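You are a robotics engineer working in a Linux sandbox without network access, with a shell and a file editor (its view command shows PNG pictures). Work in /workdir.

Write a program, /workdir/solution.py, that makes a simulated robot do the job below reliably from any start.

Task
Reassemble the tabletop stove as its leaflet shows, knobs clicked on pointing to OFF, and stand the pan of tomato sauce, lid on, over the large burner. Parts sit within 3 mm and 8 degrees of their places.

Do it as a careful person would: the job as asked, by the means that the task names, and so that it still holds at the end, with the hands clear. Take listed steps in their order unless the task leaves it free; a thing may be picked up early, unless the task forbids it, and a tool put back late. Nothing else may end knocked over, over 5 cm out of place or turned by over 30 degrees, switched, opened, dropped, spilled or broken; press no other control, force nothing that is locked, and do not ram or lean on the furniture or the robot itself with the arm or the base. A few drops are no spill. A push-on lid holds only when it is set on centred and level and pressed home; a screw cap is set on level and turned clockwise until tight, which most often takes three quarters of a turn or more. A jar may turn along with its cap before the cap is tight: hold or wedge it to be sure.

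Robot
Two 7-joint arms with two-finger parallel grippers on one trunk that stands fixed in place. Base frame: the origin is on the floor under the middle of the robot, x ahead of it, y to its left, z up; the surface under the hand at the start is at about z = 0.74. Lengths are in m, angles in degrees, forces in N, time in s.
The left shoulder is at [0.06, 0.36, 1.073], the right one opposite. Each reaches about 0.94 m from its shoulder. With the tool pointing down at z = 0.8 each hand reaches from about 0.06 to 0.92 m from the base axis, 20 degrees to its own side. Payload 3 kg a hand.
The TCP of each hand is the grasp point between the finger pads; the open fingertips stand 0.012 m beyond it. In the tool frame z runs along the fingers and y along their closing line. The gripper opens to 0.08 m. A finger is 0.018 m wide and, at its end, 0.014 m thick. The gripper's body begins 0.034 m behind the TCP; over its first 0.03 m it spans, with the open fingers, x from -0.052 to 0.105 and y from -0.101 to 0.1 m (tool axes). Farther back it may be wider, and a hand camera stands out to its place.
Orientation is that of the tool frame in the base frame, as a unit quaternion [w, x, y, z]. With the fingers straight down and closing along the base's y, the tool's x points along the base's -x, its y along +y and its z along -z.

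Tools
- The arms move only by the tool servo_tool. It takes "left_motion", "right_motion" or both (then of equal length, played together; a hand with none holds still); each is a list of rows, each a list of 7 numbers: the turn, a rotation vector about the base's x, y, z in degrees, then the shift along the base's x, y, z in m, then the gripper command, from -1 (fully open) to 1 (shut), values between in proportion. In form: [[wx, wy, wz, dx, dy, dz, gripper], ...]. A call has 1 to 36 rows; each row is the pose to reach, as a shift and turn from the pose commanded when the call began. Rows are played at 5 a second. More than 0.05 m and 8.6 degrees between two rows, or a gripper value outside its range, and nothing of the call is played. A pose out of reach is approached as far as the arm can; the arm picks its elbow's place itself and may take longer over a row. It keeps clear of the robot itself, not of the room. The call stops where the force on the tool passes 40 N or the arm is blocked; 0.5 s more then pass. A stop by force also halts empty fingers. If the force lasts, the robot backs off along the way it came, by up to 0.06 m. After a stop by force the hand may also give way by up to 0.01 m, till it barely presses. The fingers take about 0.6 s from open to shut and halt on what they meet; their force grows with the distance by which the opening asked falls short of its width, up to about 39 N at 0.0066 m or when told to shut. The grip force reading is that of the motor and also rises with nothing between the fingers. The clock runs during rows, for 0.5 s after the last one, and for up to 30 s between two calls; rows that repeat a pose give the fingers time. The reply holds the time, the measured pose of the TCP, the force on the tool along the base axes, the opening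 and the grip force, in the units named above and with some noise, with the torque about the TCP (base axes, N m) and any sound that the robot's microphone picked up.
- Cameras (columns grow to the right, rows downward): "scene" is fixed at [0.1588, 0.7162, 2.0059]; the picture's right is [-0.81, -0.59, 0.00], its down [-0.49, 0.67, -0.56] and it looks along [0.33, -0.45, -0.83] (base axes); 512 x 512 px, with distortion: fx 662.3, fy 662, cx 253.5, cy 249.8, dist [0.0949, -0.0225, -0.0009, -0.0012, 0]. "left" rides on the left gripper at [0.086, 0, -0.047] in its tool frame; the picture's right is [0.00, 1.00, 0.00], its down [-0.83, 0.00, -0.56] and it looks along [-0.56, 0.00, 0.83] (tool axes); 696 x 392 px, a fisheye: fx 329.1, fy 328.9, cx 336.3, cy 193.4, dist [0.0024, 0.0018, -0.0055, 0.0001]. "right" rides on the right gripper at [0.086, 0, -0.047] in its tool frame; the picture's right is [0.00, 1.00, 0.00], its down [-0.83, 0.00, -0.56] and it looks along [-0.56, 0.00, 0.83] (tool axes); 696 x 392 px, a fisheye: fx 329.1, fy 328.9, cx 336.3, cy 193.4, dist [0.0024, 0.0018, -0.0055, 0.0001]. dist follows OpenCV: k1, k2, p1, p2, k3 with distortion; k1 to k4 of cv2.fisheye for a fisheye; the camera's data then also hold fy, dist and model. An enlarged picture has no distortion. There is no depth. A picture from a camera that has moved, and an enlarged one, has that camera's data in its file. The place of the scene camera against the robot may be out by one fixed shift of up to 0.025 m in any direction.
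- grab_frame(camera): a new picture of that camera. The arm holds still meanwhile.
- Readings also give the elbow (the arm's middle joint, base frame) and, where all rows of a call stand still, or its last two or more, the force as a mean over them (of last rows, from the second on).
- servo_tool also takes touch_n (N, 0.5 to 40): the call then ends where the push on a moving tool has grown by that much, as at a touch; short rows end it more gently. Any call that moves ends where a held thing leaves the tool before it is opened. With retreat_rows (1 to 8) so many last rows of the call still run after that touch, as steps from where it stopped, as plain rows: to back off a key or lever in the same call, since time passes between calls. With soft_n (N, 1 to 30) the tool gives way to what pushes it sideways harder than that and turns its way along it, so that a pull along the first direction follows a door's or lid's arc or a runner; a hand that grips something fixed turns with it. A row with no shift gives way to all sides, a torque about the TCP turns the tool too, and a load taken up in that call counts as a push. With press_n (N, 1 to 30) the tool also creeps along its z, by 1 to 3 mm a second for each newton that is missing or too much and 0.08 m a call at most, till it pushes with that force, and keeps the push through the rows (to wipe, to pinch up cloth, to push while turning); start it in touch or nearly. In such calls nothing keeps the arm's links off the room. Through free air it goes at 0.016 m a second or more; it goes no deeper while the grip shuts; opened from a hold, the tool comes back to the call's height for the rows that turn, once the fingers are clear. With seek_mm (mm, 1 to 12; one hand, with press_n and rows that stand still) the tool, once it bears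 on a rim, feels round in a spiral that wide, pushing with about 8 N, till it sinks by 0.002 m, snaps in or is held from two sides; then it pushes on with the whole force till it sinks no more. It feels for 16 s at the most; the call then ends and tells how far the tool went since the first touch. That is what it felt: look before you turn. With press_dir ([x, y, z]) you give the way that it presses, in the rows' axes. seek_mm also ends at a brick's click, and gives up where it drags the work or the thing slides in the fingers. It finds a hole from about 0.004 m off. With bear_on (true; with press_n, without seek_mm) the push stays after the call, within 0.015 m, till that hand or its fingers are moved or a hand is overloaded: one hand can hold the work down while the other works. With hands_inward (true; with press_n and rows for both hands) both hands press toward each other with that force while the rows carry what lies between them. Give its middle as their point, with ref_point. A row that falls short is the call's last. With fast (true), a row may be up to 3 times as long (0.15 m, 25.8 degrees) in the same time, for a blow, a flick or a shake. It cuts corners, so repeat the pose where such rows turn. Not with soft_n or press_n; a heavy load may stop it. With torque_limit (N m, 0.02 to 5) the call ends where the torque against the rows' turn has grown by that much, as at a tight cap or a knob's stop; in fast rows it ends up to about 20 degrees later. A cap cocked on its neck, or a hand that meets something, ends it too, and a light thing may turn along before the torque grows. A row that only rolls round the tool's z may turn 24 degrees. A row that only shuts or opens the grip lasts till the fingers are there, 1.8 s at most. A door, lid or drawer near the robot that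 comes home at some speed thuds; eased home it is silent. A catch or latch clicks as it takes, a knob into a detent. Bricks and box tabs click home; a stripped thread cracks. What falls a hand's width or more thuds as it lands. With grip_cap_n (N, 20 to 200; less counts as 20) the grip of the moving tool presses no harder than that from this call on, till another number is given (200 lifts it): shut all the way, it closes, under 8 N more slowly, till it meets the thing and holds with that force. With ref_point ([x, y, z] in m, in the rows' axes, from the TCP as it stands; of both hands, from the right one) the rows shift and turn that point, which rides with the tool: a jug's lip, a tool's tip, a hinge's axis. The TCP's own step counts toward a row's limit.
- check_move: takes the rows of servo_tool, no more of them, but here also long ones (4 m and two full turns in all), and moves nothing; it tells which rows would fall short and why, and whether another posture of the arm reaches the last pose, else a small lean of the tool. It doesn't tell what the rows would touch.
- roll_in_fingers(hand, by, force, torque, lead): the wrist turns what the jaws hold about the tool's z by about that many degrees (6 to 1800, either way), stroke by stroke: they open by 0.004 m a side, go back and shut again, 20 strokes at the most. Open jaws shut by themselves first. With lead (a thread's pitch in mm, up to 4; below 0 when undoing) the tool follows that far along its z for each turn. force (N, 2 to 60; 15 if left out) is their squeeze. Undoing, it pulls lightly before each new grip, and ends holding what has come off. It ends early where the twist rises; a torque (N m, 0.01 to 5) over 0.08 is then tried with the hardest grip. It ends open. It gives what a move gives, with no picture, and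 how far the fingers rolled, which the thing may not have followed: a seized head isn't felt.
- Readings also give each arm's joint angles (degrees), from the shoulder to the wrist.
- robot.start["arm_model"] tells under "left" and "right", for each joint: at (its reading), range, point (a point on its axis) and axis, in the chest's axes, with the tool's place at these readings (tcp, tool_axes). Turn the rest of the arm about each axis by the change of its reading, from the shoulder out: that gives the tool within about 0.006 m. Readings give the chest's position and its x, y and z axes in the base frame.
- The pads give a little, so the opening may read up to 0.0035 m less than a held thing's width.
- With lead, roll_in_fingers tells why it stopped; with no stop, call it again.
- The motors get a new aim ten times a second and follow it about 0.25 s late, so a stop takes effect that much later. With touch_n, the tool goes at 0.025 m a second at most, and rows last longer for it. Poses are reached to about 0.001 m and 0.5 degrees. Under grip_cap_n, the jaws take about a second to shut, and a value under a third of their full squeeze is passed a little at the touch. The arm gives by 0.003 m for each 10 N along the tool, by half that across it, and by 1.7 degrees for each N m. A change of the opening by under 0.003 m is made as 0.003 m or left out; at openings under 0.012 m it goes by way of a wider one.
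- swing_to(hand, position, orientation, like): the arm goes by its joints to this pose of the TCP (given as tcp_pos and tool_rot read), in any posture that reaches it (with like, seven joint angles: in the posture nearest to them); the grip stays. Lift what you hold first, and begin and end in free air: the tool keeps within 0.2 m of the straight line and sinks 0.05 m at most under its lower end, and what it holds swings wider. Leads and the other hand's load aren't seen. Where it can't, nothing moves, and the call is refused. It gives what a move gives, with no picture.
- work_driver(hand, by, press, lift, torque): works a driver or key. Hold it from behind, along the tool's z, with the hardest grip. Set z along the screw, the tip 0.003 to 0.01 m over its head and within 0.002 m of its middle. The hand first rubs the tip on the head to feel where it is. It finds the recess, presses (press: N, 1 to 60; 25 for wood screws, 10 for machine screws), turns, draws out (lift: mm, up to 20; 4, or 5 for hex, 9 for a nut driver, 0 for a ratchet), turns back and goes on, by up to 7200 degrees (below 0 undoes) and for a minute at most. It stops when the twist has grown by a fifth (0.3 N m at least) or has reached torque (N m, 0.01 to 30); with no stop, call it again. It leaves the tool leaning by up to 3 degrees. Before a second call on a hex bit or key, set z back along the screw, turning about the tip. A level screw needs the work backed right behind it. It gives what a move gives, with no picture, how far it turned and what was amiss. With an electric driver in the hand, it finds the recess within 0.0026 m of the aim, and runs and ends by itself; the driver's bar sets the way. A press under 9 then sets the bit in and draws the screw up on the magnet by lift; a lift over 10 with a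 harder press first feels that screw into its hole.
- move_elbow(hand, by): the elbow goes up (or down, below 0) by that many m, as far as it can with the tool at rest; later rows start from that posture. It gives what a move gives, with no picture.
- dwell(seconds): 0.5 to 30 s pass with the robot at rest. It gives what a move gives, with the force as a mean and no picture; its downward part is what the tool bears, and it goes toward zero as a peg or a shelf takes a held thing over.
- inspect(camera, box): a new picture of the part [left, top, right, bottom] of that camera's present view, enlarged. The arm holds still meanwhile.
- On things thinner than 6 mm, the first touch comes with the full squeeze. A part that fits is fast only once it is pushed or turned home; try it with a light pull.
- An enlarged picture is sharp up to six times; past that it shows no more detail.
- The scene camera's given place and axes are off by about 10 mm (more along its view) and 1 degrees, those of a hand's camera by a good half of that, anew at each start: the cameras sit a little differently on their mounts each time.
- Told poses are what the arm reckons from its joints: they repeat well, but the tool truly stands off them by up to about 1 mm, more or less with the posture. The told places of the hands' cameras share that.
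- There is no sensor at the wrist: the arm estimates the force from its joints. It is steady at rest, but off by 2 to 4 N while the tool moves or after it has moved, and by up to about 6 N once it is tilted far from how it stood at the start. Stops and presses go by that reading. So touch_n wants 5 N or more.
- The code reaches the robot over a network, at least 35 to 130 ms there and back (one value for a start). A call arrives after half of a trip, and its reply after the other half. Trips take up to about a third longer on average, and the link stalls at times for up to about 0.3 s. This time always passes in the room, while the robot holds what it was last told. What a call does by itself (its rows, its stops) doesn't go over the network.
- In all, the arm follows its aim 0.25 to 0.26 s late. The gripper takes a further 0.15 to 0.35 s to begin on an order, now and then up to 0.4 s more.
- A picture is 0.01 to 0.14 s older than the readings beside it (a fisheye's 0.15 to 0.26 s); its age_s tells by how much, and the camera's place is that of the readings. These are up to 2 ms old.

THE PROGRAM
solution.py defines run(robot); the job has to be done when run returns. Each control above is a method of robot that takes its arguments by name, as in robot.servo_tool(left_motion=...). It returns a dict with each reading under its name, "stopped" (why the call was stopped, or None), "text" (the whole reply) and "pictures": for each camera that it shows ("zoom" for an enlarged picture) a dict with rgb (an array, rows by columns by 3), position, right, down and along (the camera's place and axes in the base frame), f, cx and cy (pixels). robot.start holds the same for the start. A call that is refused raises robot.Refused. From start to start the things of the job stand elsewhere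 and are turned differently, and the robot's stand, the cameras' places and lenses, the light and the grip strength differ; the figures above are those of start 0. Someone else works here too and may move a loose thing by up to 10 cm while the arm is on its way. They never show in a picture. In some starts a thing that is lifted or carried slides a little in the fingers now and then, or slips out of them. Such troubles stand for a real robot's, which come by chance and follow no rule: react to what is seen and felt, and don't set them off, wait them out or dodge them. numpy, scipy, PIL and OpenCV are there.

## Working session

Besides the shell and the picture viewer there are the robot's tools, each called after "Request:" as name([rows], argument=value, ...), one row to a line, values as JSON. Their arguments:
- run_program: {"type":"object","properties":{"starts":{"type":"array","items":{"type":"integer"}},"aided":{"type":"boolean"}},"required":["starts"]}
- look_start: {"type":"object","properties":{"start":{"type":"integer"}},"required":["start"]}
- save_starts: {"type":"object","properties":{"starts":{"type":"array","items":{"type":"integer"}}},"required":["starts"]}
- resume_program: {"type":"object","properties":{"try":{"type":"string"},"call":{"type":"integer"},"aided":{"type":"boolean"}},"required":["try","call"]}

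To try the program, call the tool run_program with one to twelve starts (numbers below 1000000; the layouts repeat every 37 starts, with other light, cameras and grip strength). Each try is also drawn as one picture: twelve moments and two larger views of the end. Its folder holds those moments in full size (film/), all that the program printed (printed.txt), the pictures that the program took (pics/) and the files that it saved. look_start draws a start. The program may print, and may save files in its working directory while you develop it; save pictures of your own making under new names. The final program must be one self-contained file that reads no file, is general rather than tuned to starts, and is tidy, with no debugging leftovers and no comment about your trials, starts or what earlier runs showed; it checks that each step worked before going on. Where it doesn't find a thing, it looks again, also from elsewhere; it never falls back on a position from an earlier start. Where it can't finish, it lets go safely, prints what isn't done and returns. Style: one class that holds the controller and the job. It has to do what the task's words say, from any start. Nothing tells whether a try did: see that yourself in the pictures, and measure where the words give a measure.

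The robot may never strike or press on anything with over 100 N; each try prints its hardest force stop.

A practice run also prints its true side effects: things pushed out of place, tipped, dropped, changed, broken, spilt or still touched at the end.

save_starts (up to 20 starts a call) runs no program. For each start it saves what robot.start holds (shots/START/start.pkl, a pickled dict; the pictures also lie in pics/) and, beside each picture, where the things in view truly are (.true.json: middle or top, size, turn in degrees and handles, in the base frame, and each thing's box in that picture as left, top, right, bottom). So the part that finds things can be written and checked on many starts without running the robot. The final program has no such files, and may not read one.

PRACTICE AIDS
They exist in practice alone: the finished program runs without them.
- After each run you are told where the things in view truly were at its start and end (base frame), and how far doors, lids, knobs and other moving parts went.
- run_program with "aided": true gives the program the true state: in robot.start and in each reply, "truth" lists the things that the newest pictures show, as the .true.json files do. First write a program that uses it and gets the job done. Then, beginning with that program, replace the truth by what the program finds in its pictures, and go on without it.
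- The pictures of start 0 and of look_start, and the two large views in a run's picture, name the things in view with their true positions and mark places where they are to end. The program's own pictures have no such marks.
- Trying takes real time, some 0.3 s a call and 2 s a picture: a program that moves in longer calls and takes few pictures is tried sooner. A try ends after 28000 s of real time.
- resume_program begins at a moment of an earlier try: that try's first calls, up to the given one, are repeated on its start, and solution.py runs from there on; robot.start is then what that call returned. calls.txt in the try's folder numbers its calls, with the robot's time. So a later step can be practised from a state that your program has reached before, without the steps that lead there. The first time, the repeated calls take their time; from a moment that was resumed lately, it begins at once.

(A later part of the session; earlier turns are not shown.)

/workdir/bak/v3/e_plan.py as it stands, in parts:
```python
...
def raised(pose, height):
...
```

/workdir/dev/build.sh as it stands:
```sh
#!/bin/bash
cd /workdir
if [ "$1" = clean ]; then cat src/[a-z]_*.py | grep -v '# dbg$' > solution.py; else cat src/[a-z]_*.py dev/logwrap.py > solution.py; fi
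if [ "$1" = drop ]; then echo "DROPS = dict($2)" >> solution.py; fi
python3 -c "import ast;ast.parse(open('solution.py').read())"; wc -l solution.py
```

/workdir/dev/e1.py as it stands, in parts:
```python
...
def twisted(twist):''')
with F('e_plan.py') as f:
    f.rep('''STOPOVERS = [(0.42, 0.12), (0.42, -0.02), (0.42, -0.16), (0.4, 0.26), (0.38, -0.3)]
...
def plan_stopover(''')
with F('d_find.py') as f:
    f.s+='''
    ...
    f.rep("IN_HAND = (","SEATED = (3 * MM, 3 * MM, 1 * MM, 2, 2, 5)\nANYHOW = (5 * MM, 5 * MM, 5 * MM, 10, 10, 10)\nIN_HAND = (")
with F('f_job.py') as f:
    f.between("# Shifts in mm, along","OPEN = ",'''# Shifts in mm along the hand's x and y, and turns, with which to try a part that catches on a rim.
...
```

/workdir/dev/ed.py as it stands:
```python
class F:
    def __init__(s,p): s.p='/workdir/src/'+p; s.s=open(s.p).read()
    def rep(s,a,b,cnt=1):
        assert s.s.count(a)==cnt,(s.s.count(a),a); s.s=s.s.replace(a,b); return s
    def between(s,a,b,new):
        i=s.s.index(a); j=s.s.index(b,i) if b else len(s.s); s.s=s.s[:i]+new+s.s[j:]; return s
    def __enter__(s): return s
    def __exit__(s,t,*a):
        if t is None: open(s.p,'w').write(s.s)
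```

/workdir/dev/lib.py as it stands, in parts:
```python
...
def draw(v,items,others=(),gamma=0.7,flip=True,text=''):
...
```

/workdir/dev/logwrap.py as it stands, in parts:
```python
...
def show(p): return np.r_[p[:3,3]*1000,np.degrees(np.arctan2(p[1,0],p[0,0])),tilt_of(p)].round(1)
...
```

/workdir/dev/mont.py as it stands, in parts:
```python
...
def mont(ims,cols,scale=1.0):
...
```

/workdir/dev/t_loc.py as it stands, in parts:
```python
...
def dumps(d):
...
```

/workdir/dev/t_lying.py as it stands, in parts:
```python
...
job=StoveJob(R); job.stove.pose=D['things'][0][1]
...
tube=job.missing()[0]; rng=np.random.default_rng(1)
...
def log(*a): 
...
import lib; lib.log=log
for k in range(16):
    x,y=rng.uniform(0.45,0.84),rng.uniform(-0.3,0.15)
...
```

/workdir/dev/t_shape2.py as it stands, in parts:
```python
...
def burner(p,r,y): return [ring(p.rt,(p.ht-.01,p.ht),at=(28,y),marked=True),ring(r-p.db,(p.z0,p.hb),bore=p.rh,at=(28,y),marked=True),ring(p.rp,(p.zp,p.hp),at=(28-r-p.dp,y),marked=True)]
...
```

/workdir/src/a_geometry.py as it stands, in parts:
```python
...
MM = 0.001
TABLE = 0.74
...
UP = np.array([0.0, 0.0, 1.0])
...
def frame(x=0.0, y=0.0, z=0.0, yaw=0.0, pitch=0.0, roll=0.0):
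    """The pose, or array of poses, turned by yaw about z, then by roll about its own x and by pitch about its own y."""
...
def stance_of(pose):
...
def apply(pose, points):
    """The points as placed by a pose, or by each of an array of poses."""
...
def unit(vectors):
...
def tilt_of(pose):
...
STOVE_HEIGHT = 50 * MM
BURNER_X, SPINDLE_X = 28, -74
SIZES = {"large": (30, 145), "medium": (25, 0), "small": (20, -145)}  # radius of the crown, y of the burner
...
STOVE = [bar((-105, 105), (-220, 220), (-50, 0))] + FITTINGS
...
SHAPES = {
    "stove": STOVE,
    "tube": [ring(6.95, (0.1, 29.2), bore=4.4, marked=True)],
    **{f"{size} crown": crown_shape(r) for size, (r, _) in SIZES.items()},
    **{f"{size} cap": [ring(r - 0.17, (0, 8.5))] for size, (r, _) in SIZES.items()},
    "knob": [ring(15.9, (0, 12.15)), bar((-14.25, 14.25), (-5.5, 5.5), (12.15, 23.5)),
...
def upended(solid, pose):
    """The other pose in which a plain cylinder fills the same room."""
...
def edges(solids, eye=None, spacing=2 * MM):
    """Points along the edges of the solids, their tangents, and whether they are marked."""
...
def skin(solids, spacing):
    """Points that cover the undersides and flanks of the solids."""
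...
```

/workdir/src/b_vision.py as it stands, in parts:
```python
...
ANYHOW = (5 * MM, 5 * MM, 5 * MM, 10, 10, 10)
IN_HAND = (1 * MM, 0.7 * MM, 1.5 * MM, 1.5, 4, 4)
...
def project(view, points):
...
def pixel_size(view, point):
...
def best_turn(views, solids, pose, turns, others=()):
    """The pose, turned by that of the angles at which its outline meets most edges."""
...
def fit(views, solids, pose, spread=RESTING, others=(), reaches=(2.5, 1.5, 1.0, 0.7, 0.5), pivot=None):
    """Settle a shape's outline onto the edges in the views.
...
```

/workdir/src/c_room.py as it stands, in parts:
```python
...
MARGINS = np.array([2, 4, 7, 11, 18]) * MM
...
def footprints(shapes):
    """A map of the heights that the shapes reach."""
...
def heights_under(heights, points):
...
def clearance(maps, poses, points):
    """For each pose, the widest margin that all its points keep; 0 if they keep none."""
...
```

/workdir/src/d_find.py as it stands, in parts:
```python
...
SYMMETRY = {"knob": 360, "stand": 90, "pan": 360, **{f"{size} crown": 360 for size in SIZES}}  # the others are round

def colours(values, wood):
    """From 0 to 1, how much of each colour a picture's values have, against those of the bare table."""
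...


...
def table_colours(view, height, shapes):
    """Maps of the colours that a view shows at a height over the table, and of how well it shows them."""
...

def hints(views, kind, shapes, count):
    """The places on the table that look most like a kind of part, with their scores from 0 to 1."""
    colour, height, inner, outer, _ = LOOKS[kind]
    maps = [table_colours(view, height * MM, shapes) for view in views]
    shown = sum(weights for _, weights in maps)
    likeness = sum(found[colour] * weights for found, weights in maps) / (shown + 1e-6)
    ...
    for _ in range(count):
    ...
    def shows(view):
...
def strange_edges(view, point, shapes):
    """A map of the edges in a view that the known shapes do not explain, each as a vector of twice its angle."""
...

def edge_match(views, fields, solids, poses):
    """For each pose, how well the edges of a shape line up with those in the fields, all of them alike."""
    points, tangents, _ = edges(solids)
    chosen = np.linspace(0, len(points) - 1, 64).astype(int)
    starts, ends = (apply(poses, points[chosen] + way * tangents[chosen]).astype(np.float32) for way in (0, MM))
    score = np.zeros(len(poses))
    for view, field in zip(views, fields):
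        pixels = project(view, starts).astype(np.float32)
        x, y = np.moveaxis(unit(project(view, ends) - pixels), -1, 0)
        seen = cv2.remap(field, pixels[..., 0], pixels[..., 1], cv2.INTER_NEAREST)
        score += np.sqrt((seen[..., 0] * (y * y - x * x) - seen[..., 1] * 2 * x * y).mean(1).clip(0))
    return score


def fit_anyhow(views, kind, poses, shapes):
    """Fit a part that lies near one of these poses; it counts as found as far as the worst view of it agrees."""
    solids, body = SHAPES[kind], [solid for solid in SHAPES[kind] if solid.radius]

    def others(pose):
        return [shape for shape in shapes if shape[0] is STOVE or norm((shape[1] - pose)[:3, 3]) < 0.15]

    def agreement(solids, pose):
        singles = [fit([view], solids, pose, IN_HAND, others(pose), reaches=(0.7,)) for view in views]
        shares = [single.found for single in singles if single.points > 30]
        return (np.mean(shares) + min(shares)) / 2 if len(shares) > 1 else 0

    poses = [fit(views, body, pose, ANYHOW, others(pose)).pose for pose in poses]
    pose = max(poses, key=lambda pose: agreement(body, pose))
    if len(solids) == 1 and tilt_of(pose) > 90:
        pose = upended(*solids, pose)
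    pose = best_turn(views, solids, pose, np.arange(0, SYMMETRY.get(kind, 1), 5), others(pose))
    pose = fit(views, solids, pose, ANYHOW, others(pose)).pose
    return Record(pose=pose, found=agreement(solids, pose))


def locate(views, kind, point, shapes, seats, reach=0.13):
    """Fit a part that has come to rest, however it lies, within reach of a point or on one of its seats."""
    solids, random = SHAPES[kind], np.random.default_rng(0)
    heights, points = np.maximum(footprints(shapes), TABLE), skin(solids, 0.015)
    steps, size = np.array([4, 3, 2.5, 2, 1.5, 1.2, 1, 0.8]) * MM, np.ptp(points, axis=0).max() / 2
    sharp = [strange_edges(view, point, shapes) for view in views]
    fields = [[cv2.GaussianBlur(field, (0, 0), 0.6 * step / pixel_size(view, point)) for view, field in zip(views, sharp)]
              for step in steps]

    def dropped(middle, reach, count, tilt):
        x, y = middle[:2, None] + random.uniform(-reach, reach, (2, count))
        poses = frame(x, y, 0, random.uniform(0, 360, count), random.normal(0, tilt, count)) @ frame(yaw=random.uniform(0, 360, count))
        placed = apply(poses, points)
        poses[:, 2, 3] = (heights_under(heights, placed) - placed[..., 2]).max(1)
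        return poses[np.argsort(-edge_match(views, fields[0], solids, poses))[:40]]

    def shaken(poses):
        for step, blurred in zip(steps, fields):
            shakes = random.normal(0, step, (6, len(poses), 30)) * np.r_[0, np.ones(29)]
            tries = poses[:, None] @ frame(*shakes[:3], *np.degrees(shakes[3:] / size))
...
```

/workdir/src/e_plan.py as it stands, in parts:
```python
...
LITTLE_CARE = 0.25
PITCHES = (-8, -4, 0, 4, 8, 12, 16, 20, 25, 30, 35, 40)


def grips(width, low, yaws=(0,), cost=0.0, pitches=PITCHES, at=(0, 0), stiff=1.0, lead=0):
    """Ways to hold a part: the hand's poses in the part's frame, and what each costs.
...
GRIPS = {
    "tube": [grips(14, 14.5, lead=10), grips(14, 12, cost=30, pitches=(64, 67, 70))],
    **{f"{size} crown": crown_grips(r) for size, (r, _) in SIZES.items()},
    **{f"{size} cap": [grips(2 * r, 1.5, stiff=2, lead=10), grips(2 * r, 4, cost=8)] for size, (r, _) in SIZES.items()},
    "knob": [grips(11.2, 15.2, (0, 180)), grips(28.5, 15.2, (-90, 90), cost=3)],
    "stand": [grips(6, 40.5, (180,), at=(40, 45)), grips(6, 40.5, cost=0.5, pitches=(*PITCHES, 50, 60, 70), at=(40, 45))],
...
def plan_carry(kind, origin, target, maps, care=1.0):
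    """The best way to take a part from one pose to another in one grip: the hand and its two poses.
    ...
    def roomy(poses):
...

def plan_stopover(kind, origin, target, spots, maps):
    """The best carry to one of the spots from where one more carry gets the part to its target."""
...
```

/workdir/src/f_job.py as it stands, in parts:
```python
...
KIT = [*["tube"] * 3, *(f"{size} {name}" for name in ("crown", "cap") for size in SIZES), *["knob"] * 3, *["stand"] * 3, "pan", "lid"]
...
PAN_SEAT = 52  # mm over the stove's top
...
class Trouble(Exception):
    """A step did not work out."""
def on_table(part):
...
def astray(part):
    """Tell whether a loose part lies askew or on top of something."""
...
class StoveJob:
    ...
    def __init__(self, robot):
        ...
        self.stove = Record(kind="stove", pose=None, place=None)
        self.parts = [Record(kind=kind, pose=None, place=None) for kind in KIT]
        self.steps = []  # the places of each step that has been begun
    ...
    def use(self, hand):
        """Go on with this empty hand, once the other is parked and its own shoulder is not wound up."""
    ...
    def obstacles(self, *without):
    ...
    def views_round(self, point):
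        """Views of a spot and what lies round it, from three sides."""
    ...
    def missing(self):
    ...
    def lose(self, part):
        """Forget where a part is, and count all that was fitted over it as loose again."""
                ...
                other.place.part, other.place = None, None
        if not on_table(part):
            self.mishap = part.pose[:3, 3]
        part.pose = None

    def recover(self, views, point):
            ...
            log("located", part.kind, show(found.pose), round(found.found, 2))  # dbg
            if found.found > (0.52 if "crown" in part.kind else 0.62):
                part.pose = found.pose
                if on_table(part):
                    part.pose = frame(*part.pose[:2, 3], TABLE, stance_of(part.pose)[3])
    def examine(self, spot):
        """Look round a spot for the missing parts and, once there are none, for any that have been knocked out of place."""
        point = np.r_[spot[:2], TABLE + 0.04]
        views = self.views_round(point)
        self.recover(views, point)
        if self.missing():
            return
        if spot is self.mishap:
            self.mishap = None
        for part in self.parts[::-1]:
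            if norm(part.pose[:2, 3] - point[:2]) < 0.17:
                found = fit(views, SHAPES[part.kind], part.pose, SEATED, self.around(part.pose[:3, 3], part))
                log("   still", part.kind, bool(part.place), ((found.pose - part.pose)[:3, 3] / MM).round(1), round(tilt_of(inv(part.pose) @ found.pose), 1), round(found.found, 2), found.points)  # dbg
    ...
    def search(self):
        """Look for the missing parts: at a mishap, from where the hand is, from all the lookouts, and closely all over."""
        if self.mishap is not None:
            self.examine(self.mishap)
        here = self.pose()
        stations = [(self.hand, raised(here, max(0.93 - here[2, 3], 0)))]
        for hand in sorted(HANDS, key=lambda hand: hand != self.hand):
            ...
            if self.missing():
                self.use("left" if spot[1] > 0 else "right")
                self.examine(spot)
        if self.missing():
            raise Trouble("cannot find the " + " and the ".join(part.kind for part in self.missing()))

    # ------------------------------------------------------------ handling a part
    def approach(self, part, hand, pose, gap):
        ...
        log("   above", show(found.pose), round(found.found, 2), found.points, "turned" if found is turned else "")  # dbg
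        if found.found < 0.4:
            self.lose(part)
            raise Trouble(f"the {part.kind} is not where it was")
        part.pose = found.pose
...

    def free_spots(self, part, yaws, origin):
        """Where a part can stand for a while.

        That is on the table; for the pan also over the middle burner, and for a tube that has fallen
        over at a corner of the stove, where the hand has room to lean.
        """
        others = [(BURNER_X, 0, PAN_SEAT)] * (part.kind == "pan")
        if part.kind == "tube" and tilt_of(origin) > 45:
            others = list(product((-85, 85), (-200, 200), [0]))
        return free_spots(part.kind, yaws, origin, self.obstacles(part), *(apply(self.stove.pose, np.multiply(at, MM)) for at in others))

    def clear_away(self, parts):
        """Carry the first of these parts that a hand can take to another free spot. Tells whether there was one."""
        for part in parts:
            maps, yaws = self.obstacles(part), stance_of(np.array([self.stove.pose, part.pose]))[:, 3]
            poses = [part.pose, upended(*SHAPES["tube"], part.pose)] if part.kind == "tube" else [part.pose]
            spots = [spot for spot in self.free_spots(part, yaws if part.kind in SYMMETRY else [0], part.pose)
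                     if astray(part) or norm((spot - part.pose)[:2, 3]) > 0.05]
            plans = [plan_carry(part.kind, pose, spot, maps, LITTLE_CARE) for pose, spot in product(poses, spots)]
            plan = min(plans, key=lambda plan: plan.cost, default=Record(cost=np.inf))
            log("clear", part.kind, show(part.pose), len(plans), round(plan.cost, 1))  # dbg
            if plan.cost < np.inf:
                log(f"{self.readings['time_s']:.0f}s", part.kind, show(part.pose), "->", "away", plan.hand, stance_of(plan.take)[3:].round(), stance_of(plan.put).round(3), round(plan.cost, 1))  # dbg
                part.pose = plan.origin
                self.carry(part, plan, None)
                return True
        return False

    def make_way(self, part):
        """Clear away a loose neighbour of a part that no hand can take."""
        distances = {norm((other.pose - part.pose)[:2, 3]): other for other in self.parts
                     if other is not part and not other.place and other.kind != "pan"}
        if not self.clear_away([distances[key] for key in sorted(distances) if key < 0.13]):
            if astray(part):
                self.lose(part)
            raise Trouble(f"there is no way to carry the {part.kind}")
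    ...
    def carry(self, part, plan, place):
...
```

```bash
cd /workdir/dev; python3 - <<'EOF'
from ed import F
with F('d_find.py') as f:
    f.rep('''def colours(values, wood):''','''def least_found(kind):
    """The share of its outline that a part shows at the least, where it truly is."""
    return 0.52 if "crown" in kind else 0.68 if kind == "knob" else 0.62


def colours(values, wood):''')
    f.rep('''def hints(views, kind, shapes, count):
    """The places on the table that look most like a kind of part, with their scores from 0 to 1."""''','''def hints(views, kind, shapes, count, level=0.0):
    """The places on the table, or at a level over it, that look most like a kind of part, with their scores from 0 to 1."""''')
    f.rep("maps = [table_colours(view, height * MM, shapes) for view in views]\n    shown","maps = [table_colours(view, level + height * MM, shapes) for view in views]\n    shown")
    f.between('def fit_anyhow(',None,'''def fit_anyhow(views, kind, poses, shapes):
    """Fit a part that lies near one of these poses; it counts as found as far as the worst view of it agrees."""
    solids = SHAPES[kind]
    body = [solid for solid in solids if solid.radius or kind == "knob"]

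    def others(pose):
        return [shape for shape in shapes if shape[0] is STOVE or norm((shape[1] - pose)[:3, 3]) < 0.15]

    def agreement(solids, pose):
        singles = [fit([view], solids, pose, IN_HAND, others(pose), reaches=(0.7,)) for view in views]
        shares = [single.found for single in singles if single.points > 30]
        return (np.mean(shares) + min(shares)) / 2 if len(shares) > 1 else 0

    poses = [fit(views, body, pose, ANYHOW, others(pose)).pose for pose in poses]
    pose = max(poses, key=lambda pose: agreement(body, pose))
    if len(solids) == 1 and tilt_of(pose) > 90:
        pose = upended(*solids, pose)
    pose = best_turn(views, solids, pose, np.arange(0, SYMMETRY.get(kind, 1), 5), others(pose))
    pose = fit(views, solids, pose, ANYHOW, others(pose)).pose
    return Record(pose=pose, found=agreement(solids, pose))


def locate(views, kind, point, shapes, seats, reach=0.13):
    """Fit a part that has come to rest, however it lies: round a point, on one of its seats, or where its colour shows."""
    solids, random = SHAPES[kind], np.random.default_rng(0)
    heights, points = np.maximum(footprints(shapes), TABLE), skin(solids, 0.015)
    steps, size = np.array([4, 3, 2.5, 2, 1.5, 1.2, 1, 0.8]) * MM, np.ptp(points, axis=0).max() / 2
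    sharp = [strange_edges(view, point, shapes) for view in views]
    fields = [[cv2.GaussianBlur(field, (0, 0), 0.6 * step / pixel_size(view, point)) for view, field in zip(views, sharp)]
              for step in steps]

    def dropped(middle, reach, count, tilts):
        x, y = middle[:2, None] + random.uniform(-reach, reach, (2, count))
        bearing, turn = random.uniform(0, 360, (2, count))
        poses = frame(x, y, 0, bearing, random.uniform(*tilts, count)) @ frame(yaw=turn)
        placed = apply(poses, points)
        poses[:, 2, 3] = (heights_under(heights, placed) - placed[..., 2]).max(1)
        return poses[np.argsort(-edge_match(views, fields[0], solids, poses))[:40]]

    def shaken(poses):
        for step, blurred in zip(steps, fields):
            shakes = random.normal(0, step, (6, len(poses), 30)) * np.r_[0, np.ones(29)]
            tries = poses[:, None] @ frame(*shakes[:3], *np.degrees(shakes[3:] / size))
            score = edge_match(views, blurred, solids, tries.reshape(-1, 4, 4)).reshape(-1, 30)
            poses = tries[np.arange(len(poses)), score.argmax(1)][np.argsort(-score.max(1))[:int(0.72 * len(poses)) + 1]]
        return poses[:8]

    ranges = ((0, 0), (0, 10), (5, 20), (15, 30), (25, 50), (40, 90), (90, 90), (90, 180))
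    groups = [shaken(np.vstack([dropped(point, reach, 10000, tilts) for tilts in ranges]))]
    groups += [[seat, *shaken(dropped(seat[:3, 3], 0.02, 2000, (0, 25)))] for seat in seats]
    if size < 0.02:
        spots = [spot for level in (0, STOVE_HEIGHT) for _, spot in hints(views, kind, shapes, 3, level)]
        groups += [shaken(dropped(spot, 0.025, 4000, tilts)) for spot in spots for tilts in ((0, 0), (90, 90))]
    return max((fit_anyhow(views, kind, poses, shapes) for poses in groups), key=lambda found: found.found)
''')
EOF
cd /workdir; cat > dev/t_loc3.py <<'EOF'
from t_loc import *
for a in sys.argv[1:]:
    d,cs=a.split(':')
    for f,V,kind,point,shapes,L in dumps('runs/'+d):
        if f.split('_')[-2] in cs.split(','):
            t0=time.time(); r=locate(V,kind,point,shapes,[]); print(f[9:],point[:2],round(r.found,2),show(r.pose@frame(z=0.0146 if kind=='tube' else 0.012)).round(0),f'{time.time()-t0:.0f}s',flush=True)
            cv2.imwrite(f'/tmp/loc_{d}_{f.split("_")[-2]}.png',mont([draw(v,[(SHAPES[kind],r.pose)]) for v in V],3,0.7))
EOF
for r in 110 131; do grep -E "located|TROUBLE" runs/018_start$r/dbg.txt | head -14 | cut -c1-90; done
(python3 dev/t_loc3.py 018_start107:114,130,145,192 018_start112:57,100,114,128,198 > /tmp/a1 2>&1 & python3 dev/t_loc3.py 018_start109:470,507,513,610,620 018_start113:282,296,321,327 > /tmp/a2 2>&1; wait); cat /tmp/a1 /tmp/a2
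```

```text
[48] TROUBLE the tube slipped out of the fingers
[58] located tube [689.5 141.2 740.4  51.8   0.6] 0.87
[86] TROUBLE the tube slipped out of the fingers
[95] located tube [ 632.9 -106.8  793.7   -3.8    2.1] 0.41
[140] TROUBLE there is no way to carry the tube
[182] located tube [729.8  21.7 740.4 118.8   0.7] 0.87
[182] TROUBLE there is no way to carry the tube
[204] TROUBLE there is no way to carry the tube
[219] TROUBLE there is no way to carry the tube
[258] located tube [ 540.9 -349.   742.5 -130.8   61.6] 0.29
[264] located tube [ 547.9 -341.4  744.5    0.9   61.7] 0.36
[271] located tube [ 833.3 -567.9  792.8  -79.1   40.2] 0.39
[277] located tube [ 877.  -159.3  741.2  -10.1   45.3] 0.49
[284] located tube [551.7 149.9 743.1 -94.8  63. ] 0.33
[68] TROUBLE the tube slipped out of the fingers
[77] located tube [ 632.  -105.7  792.5    4.7    3.9] 0.49
[101] located tube [871.3 -28.6 741.1  87.2  73.6] 0.46
[109] located tube [ 869.5 -273.9  736.5   79.6   50.1] 0.5
[117] located tube [ 642.4  -72.7  803.8 -102.4   35.1] 0.45
[125] located tube [ 631.5 -107.8  792.5    4.6    3.9] 0.43
[133] located tube [ 698.2  133.   736.2 -177.8   60.3] 0.38
[139] located tube [ 538.5  162.9  751.6 -172.4   68.5] 0.43
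[146] located tube [ 879.3 -320.4  739.1  162.7   58.1] 0.5
[152] located tube [ 524.8 -319.3  753.6 -175.6   59.7] 0
[152] TROUBLE cannot find the tube
[158] located tube [871.2  10.2 741.5  -4.8  64.2] 0.41
[172] TROUBLE the tube slipped out of the fingers
[181] located tube [656.3  27.8 805.9 178.4   0.4] 0.86
start107/loc_114_tube.pkl [ 0.814 -0.071] 0.49 [882.   7. 748. 140.  61.] 15s
start107/loc_130_tube.pkl [ 0.814 -0.071] 0.51 [855.  15. 747. -53.  80.] 14s
start107/loc_145_tube.pkl [ 0.814 -0.071] 0.49 [854.  15. 748. 121.  80.] 13s
start107/loc_192_tube.pkl [ 0.814 -0.071] 0.57 [881. -53. 748.  81.  56.] 15s
start112/loc_57_tube.pkl [0.762 0.04 ] 0.9 [ 771.   62.  755. -158.    0.] 16s
start112/loc_100_tube.pkl [ 0.734 -0.048] 0.45 [737. -35. 749. 131.  89.] 15s
start112/loc_114_tube.pkl [ 0.734 -0.048] 0.48 [737. -35. 749. -46.  88.] 15s
start112/loc_128_tube.pkl [ 0.734 -0.048] 0.48 [748. -46. 746. -48.  89.] 15s
start112/loc_198_tube.pkl [ 0.734 -0.048] 0.49 [743. -41. 747. 142.  88.] 15s
start109/loc_470_knob.pkl [ 0.561 -0.269] 0.84 [ 579. -455.  755. -171.   91.] 22s
start109/loc_507_knob.pkl [ 0.52 -0.46] 0.8 [ 578. -455.  754.   13.   90.] 29s
start109/loc_513_knob.pkl [ 0.76 -0.46] 0.74 [1065. -298.  753. -149.  142.] 26s
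start109/loc_610_knob.pkl [ 0.52 -0.46] 0.81 [ 578. -455.  755.   14.   90.] 27s
start109/loc_620_knob.pkl [ 0.76 -0.46] 0.66 [ 913. -178.  765. -128.   83.] 25s
start113/loc_282_knob.pkl [ 0.477 -0.327] 0.88 [ 456. -375.  755.   88.   90.] 25s
start113/loc_296_knob.pkl [ 0.477 -0.327] 0.87 [ 456. -375.  755.   88.   90.] 25s
start113/loc_321_knob.pkl [ 0.52 -0.46] 0.87 [ 456. -375.  755.   89.   90.] 26s
start113/loc_327_knob.pkl [ 0.52 -0.22] 0.9 [ 456. -375.  756.   88.   90.] 25s
```

```bash
cd /workdir/dev; python3 - <<'EOF'
from ed import F
with F('d_find.py') as f:
    f.between('def edge_match(','def fit_anyhow(','''def edge_match(views, fields, solids, poses):
    """For each pose, how well the edges of a shape line up with those in the fields, all of them alike."""
    points, tangents, _ = edges(solids)
    body, chosen = solids[0], np.linspace(0, len(points) - 1, 64).astype(int)
    points, tangents = apply(poses, points[chosen]), tangents[chosen] @ np.swapaxes(poses[:, :3, :3], 1, 2)
    levels = np.linspace(*body.z, int(8 * np.ptp(body.z) / body.radius))
    axis, middles = poses[:, None, :3, 2], apply(poses, np.outer(levels, UP))
    tangents = np.hstack([tangents, axis.repeat(len(levels), 1)])
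    score = np.zeros(len(poses))
    for view, field in zip(views, fields):
        flanks = middles + body.radius * (-1) ** np.arange(len(levels))[:, None] * unit(np.cross(axis, middles - view.camera[:3, 3]))
        starts = np.hstack([points, flanks]).astype(np.float32)
        pixels = project(view, starts).astype(np.float32)
        x, y = np.moveaxis(unit(project(view, starts + MM * tangents) - pixels), -1, 0)
        seen = cv2.remap(field, pixels[..., 0], pixels[..., 1], cv2.INTER_NEAREST)
        score += np.sqrt((seen[..., 0] * (y * y - x * x) - seen[..., 1] * 2 * x * y).mean(1).clip(0))
    return score


''')
    f.rep('''for _, spot in hints(views, kind, shapes, 3, level)]''','''for _, spot in hints(views, kind, shapes, 3, level)
                 if norm(spot - point[:2]) < 0.22]''')
with F('e_plan.py') as f:
    f.rep('''"tube": [grips(14, 14.5, lead=10), grips(14, 12, cost=30, pitches=(64, 67, 70))],''','''"tube": [grips(14, 14.5, lead=10), grips(14, 17, (0, 180), cost=12, at=(5, 0)), grips(14, 12, cost=30, pitches=SIDELONG)],''')
    f.rep('''grips(28.5, 15.2, (-90, 90), cost=3)],''','''grips(28.5, 15.2, (-90, 90), cost=3),
             grips(31.8, 2.5, np.arange(0, 360, 15), cost=30, pitches=SIDELONG)],''')
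    f.rep('''PITCHES = (-8, -4, 0, 4, 8, 12, 16, 20, 25, 30, 35, 40)
''','''PITCHES = (-8, -4, 0, 4, 8, 12, 16, 20, 25, 30, 35, 40)
SIDELONG = (64, 67, 70)  # pitches from which the hand can also take a part that lies on its side
''')
EOF
cd /workdir; (python3 dev/t_loc3.py 018_start107:114,130,145,192 018_start112:57,100,114,128,198 > /tmp/a1 2>&1 & python3 dev/t_loc3.py 018_start109:470,513,620 018_start113:282 018_start110:95,182 018_start131:77,101,158,181 > /tmp/a2 2>&1; wait); cat /tmp/a1 /tmp/a2
```

```text
start107/loc_114_tube.pkl [ 0.814 -0.071] 0.79 [852.   4. 745.  46.  85.] 20s
start107/loc_130_tube.pkl [ 0.814 -0.071] 0.81 [ 853.    4.  745. -148.   90.] 23s
start107/loc_145_tube.pkl [ 0.814 -0.071] 0.82 [ 852.    4.  747. -148.   89.] 22s
start107/loc_192_tube.pkl [ 0.814 -0.071] 0.8 [852.   4. 745.  35.  87.] 22s
start112/loc_57_tube.pkl [0.762 0.04 ] 0.9 [ 771.   62.  755. -107.    0.] 22s
start112/loc_100_tube.pkl [ 0.734 -0.048] 0.72 [736. -46. 745.  50.  89.] 22s
start112/loc_114_tube.pkl [ 0.734 -0.048] 0.72 [736. -46. 745.  46.  90.] 21s
start112/loc_128_tube.pkl [ 0.734 -0.048] 0.77 [825. -66. 754. -94.   2.] 21s
start112/loc_198_tube.pkl [ 0.734 -0.048] 0.71 [736. -46. 745.  45.  90.] 21s
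start109/loc_470_knob.pkl [ 0.561 -0.269] 0.84 [ 579. -455.  755. -172.   91.] 18s
start109/loc_513_knob.pkl [ 0.76 -0.46] 0.61 [ 580. -453.  750.   74.  104.] 13s
start109/loc_620_knob.pkl [ 0.76 -0.46] 0.57 [ 830. -566.  785.   78.  115.] 9s
start113/loc_282_knob.pkl [ 0.477 -0.327] 0.88 [ 456. -375.  755.   88.   90.] 19s
start110/loc_95_tube.pkl [ 0.712 -0.016] 0.33 [ 725.   18.  786. -175.   88.] 18s
start110/loc_182_tube.pkl [0.76 0.02] 0.88 [ 730.   22.  755. -144.    1.] 19s
start131/loc_77_tube.pkl [ 0.735 -0.003] 0.86 [783.  25. 747.  87.  90.] 21s
start131/loc_101_tube.pkl [0.76 0.02] 0.81 [783.  24. 746.  36.  87.] 20s
start131/loc_158_tube.pkl [ 0.735 -0.003] 0.87 [783.  25. 746. -93.  90.] 16s
start131/loc_181_tube.pkl [ 0.696 -0.012] 0.87 [656.  28. 820. -32.   0.] 18s
```

```bash
cd /workdir/dev; python3 - <<'EOF'
from ed import F
with F('f_job.py') as f:
    f.rep('''[Record(kind=kind, pose=None, place=None) for kind in KIT]''','''[Record(kind=kind, pose=None, place=None, losses=0) for kind in KIT]''')
    f.rep('''        if not on_table(part):
            self.mishap = part.pose[:3, 3]
        part.pose = None
''','''        if part.losses or not on_table(part):
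            self.mishap = part.pose[:3, 3]
        part.pose, part.losses = None, part.losses + 1
''')
    f.rep('''            if found.found > (0.52 if "crown" in part.kind else 0.62):
                part.pose = found.pose
''','''            if found.found > least_found(part.kind):
                lowest = apply(found.pose, edges(SHAPES[part.kind])[0])[:, 2].min()
                part.pose = raised(found.pose, max(TABLE - lowest, 0))
''')
    f.rep('''        point = np.r_[spot[:2], TABLE + 0.04]
        views = self.views_round(point)
        self.recover(views, point)
        if self.missing():
            return
        if spot is self.mishap:
            self.mishap = None
        for part in self.parts[::-1]:
            if norm(part.pose[:2, 3] - point[:2]) < 0.17:
''','''        point = np.r_[spot[:2], TABLE + 0.04]
        self.use("left" if spot[1] > 0.15 else "right" if spot[1] < -0.15 else self.hand)
        views = self.views_round(point)
        self.recover(views, point)
        for part in self.parts[::-1]:
            if not self.missing() and norm(part.pose[:2, 3] - point[:2]) < 0.17:
''')
    f.rep('''                    self.recover(views, point)
                    if self.missing():
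                        return
''','''                    self.recover(views, point)
''')
    f.rep('''        if self.mishap is not None:
            self.examine(self.mishap)
        here = self.pose()
''','''        mishap, self.mishap = self.mishap, None
        if mishap is not None:
            self.examine(mishap)
        if not self.missing():
            return
        here = self.pose()
''')
    f.rep('''                self.use("left" if spot[1] > 0 else "right")
                self.examine(spot)
        if self.missing():
''','''                self.examine(spot)
        self.mishap = mishap  # for another look, at what the missing parts may have knocked
        if self.missing():
''')
    f.rep('''        if found.found < 0.4:
            self.lose(part)
            raise Trouble(f"the {part.kind} is not where it was")''','''        if found.found < least_found(part.kind) - 0.08:
            self.lose(part)
            raise Trouble(f"the {part.kind} is not where it was")''')
    f.between('    def free_spots(self','    def make_way(','''    def free_spots(self, part, yaws, origin):
        """Where a part can stand for a while.

        That is on the table, and for the pan also over the middle burner. A small part that has fallen
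        over is stood up on a corner of the stove, where the hand has room to lean.
        """
        maps = self.obstacles(part)
        spots = table_spots(part.kind, yaws[0], origin, maps)
        if part.kind == "pan":
            spots.append(apply(self.stove.pose, np.array([BURNER_X, 0, PAN_SEAT]) * MM))
        if part.kind in ("tube", "knob") and tilt_of(origin) > 45:
            spots = apply(self.stove.pose, np.array(list(product((-82, 82), (-197, 197), [0]))) * MM)
        return roomy(part.kind, np.array([frame(*spot, yaw) for spot in spots for yaw in yaws]), maps)

    def clear_away(self, parts):
        """Carry the first of these parts that a hand can take to another free spot. Tells whether there was one."""
        for part in parts:
            maps, yaws = self.obstacles(part), stance_of(np.array([self.stove.pose, part.pose]))[:, 3]
            if part.kind not in SYMMETRY:
                yaws = [0]
            elif part.kind == "knob":
                yaws = np.arange(0, 360, 30)
            poses = [part.pose, upended(*SHAPES["tube"], part.pose)] if part.kind == "tube" else [part.pose]
            spots = [spot for spot in self.free_spots(part, yaws, part.pose) if astray(part) or norm((spot - part.pose)[:2, 3]) > 0.05]
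            plans = [plan_carry(part.kind, pose, spot, maps, LITTLE_CARE) for pose, spot in product(poses, spots)]
            plan = min(plans, key=lambda plan: plan.cost, default=Record(cost=np.inf))
            log("clear", part.kind, show(part.pose), len(plans), round(plan.cost, 1))  # dbg
            if plan.cost < np.inf:
                log(f"{self.readings['time_s']:.0f}s", part.kind, show(part.pose), "->", "away", plan.hand, stance_of(plan.take)[3:].round(), stance_of(plan.put).round(3), round(plan.cost, 1))  # dbg
                part.pose = plan.origin
                self.carry(part, plan, None)
                return True
        return False

''')
with F('e_plan.py') as f:
    f.between('def free_spots(','def plan_stopover(','''def roomy(kind, poses, maps):
    """Those of the poses in which a part has plenty of room round it."""
    return poses[clearance(maps, raised(poses, 0.013), skin(SHAPES[kind], 6 * MM)) == MARGINS[-1]]


def table_spots(kind, yaw, origin, maps):
    """Spots on the table for a part: at its origin, and some free ones that are handy for the arms."""
    grid = frame(*np.meshgrid(np.arange(0.4, 0.8, 0.02), np.arange(-0.5, 0.45, 0.02)), TABLE, yaw).reshape(-1, 4, 4)
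    spots, handy = [np.r_[origin[:2, 3], TABLE]], (0.42, origin[1, 3] / 2, TABLE)
    for spot in sorted(roomy(kind, grid, maps)[:, :3, 3], key=lambda spot: norm(spot - handy)):
        if len(spots) < 6 and norm(spots - spot, axis=1).min() > 0.12:
            spots.append(spot)
    return spots


''')
EOF
cd /workdir; cat >> dev/t_lying.py <<'EOF'
print('knobs')
tube.pose=frame(0.8,0,TABLE)
S=job.stove.pose
for q in job.parts:
    b=q.kind.split()
    if b[-1] in('crown','cap'): q.pose=S@frame(BURNER_X*MM,SIZES[b[0]][1]*MM,(16 if b[-1]=='crown' else 31)*MM)
K=[q for q in job.parts if q.kind=='knob']; K[1].pose=S@frame(SPINDLE_X*MM,-0.145,0.002); K[2].pose=S@frame(SPINDLE_X*MM,0.145,0.002)
for k in range(6):
    x,y=rng.uniform(0.42,0.6),rng.uniform(-0.55,-0.38)
    K[0].pose=frame(x,y,TABLE+0.0159,rng.uniform(0,360),90)@frame(z=-0.012,yaw=rng.uniform(0,360))
    t0=time.time(); print(show(K[0].pose),round(np.degrees(np.arctan2(K[0].pose[1,2],K[0].pose[0,2])))); ok=job.clear_away([K[0]]); print('   ',ok,round(time.time()-t0))
EOF
sed -i 's/for k in range(16):/for k in range(5):/' dev/t_lying.py; python3 dev/t_lying.py
```

```text
[640.6  116.22 747.   -38.1   90.  ] 52
    False 4
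[564.77 -96.61 797.46  27.97  90.  ] -62
    right [118. -26.   3.] [  0.533   0.102   0.816 130.     64.      0.   ] 11.0
    True 5
[750.88 -70.64 747.    28.7   90.  ] 119
    False 5
[ 558.53 -106.82  797.46  138.26   90.  ] 48
    left [-132.  -20.   -5.] [   0.53     0.089    0.815 -150.      70.       0.   ] 11.4
    True 6
knobs
[ 456.59 -493.41  755.9     0.13   90.  ] -90
    right [ 90. -26.  19.] [  0.535   0.104   0.806 120.     64.      0.   ] 11.4
    True 3
[ 495.68 -380.41  755.9  -103.8    90.  ] -14
    False 4
[ 511.03 -513.09  755.9   -32.17   90.  ] 58
    right [-122.  -26.   11.] [  0.563  -0.309   0.806 -60.     64.      0.   ] 13.5
    True 3
[ 521.46 -521.9   755.9   134.46   90.  ] -136
    right [ 44. -26.   5.] [  0.56   -0.31    0.806 -75.     64.      0.   ] 12.0
    True 3
[ 518.71 -397.01  755.9   -75.75   90.  ] 14
    False 4
[ 510.25 -530.09  755.9   140.88   90.  ] -129
    right [ 51. -20.   8.] [  0.56   -0.31    0.805 -75.     70.      0.   ] 12.4
    True 3
```

```bash
cd /workdir; dev/build.sh drop "tube=0.3,crown=0.1,cap=0.1,knob=0.3,stand=0.3,lid=0.3"
```

```text
1714 solution.py
```

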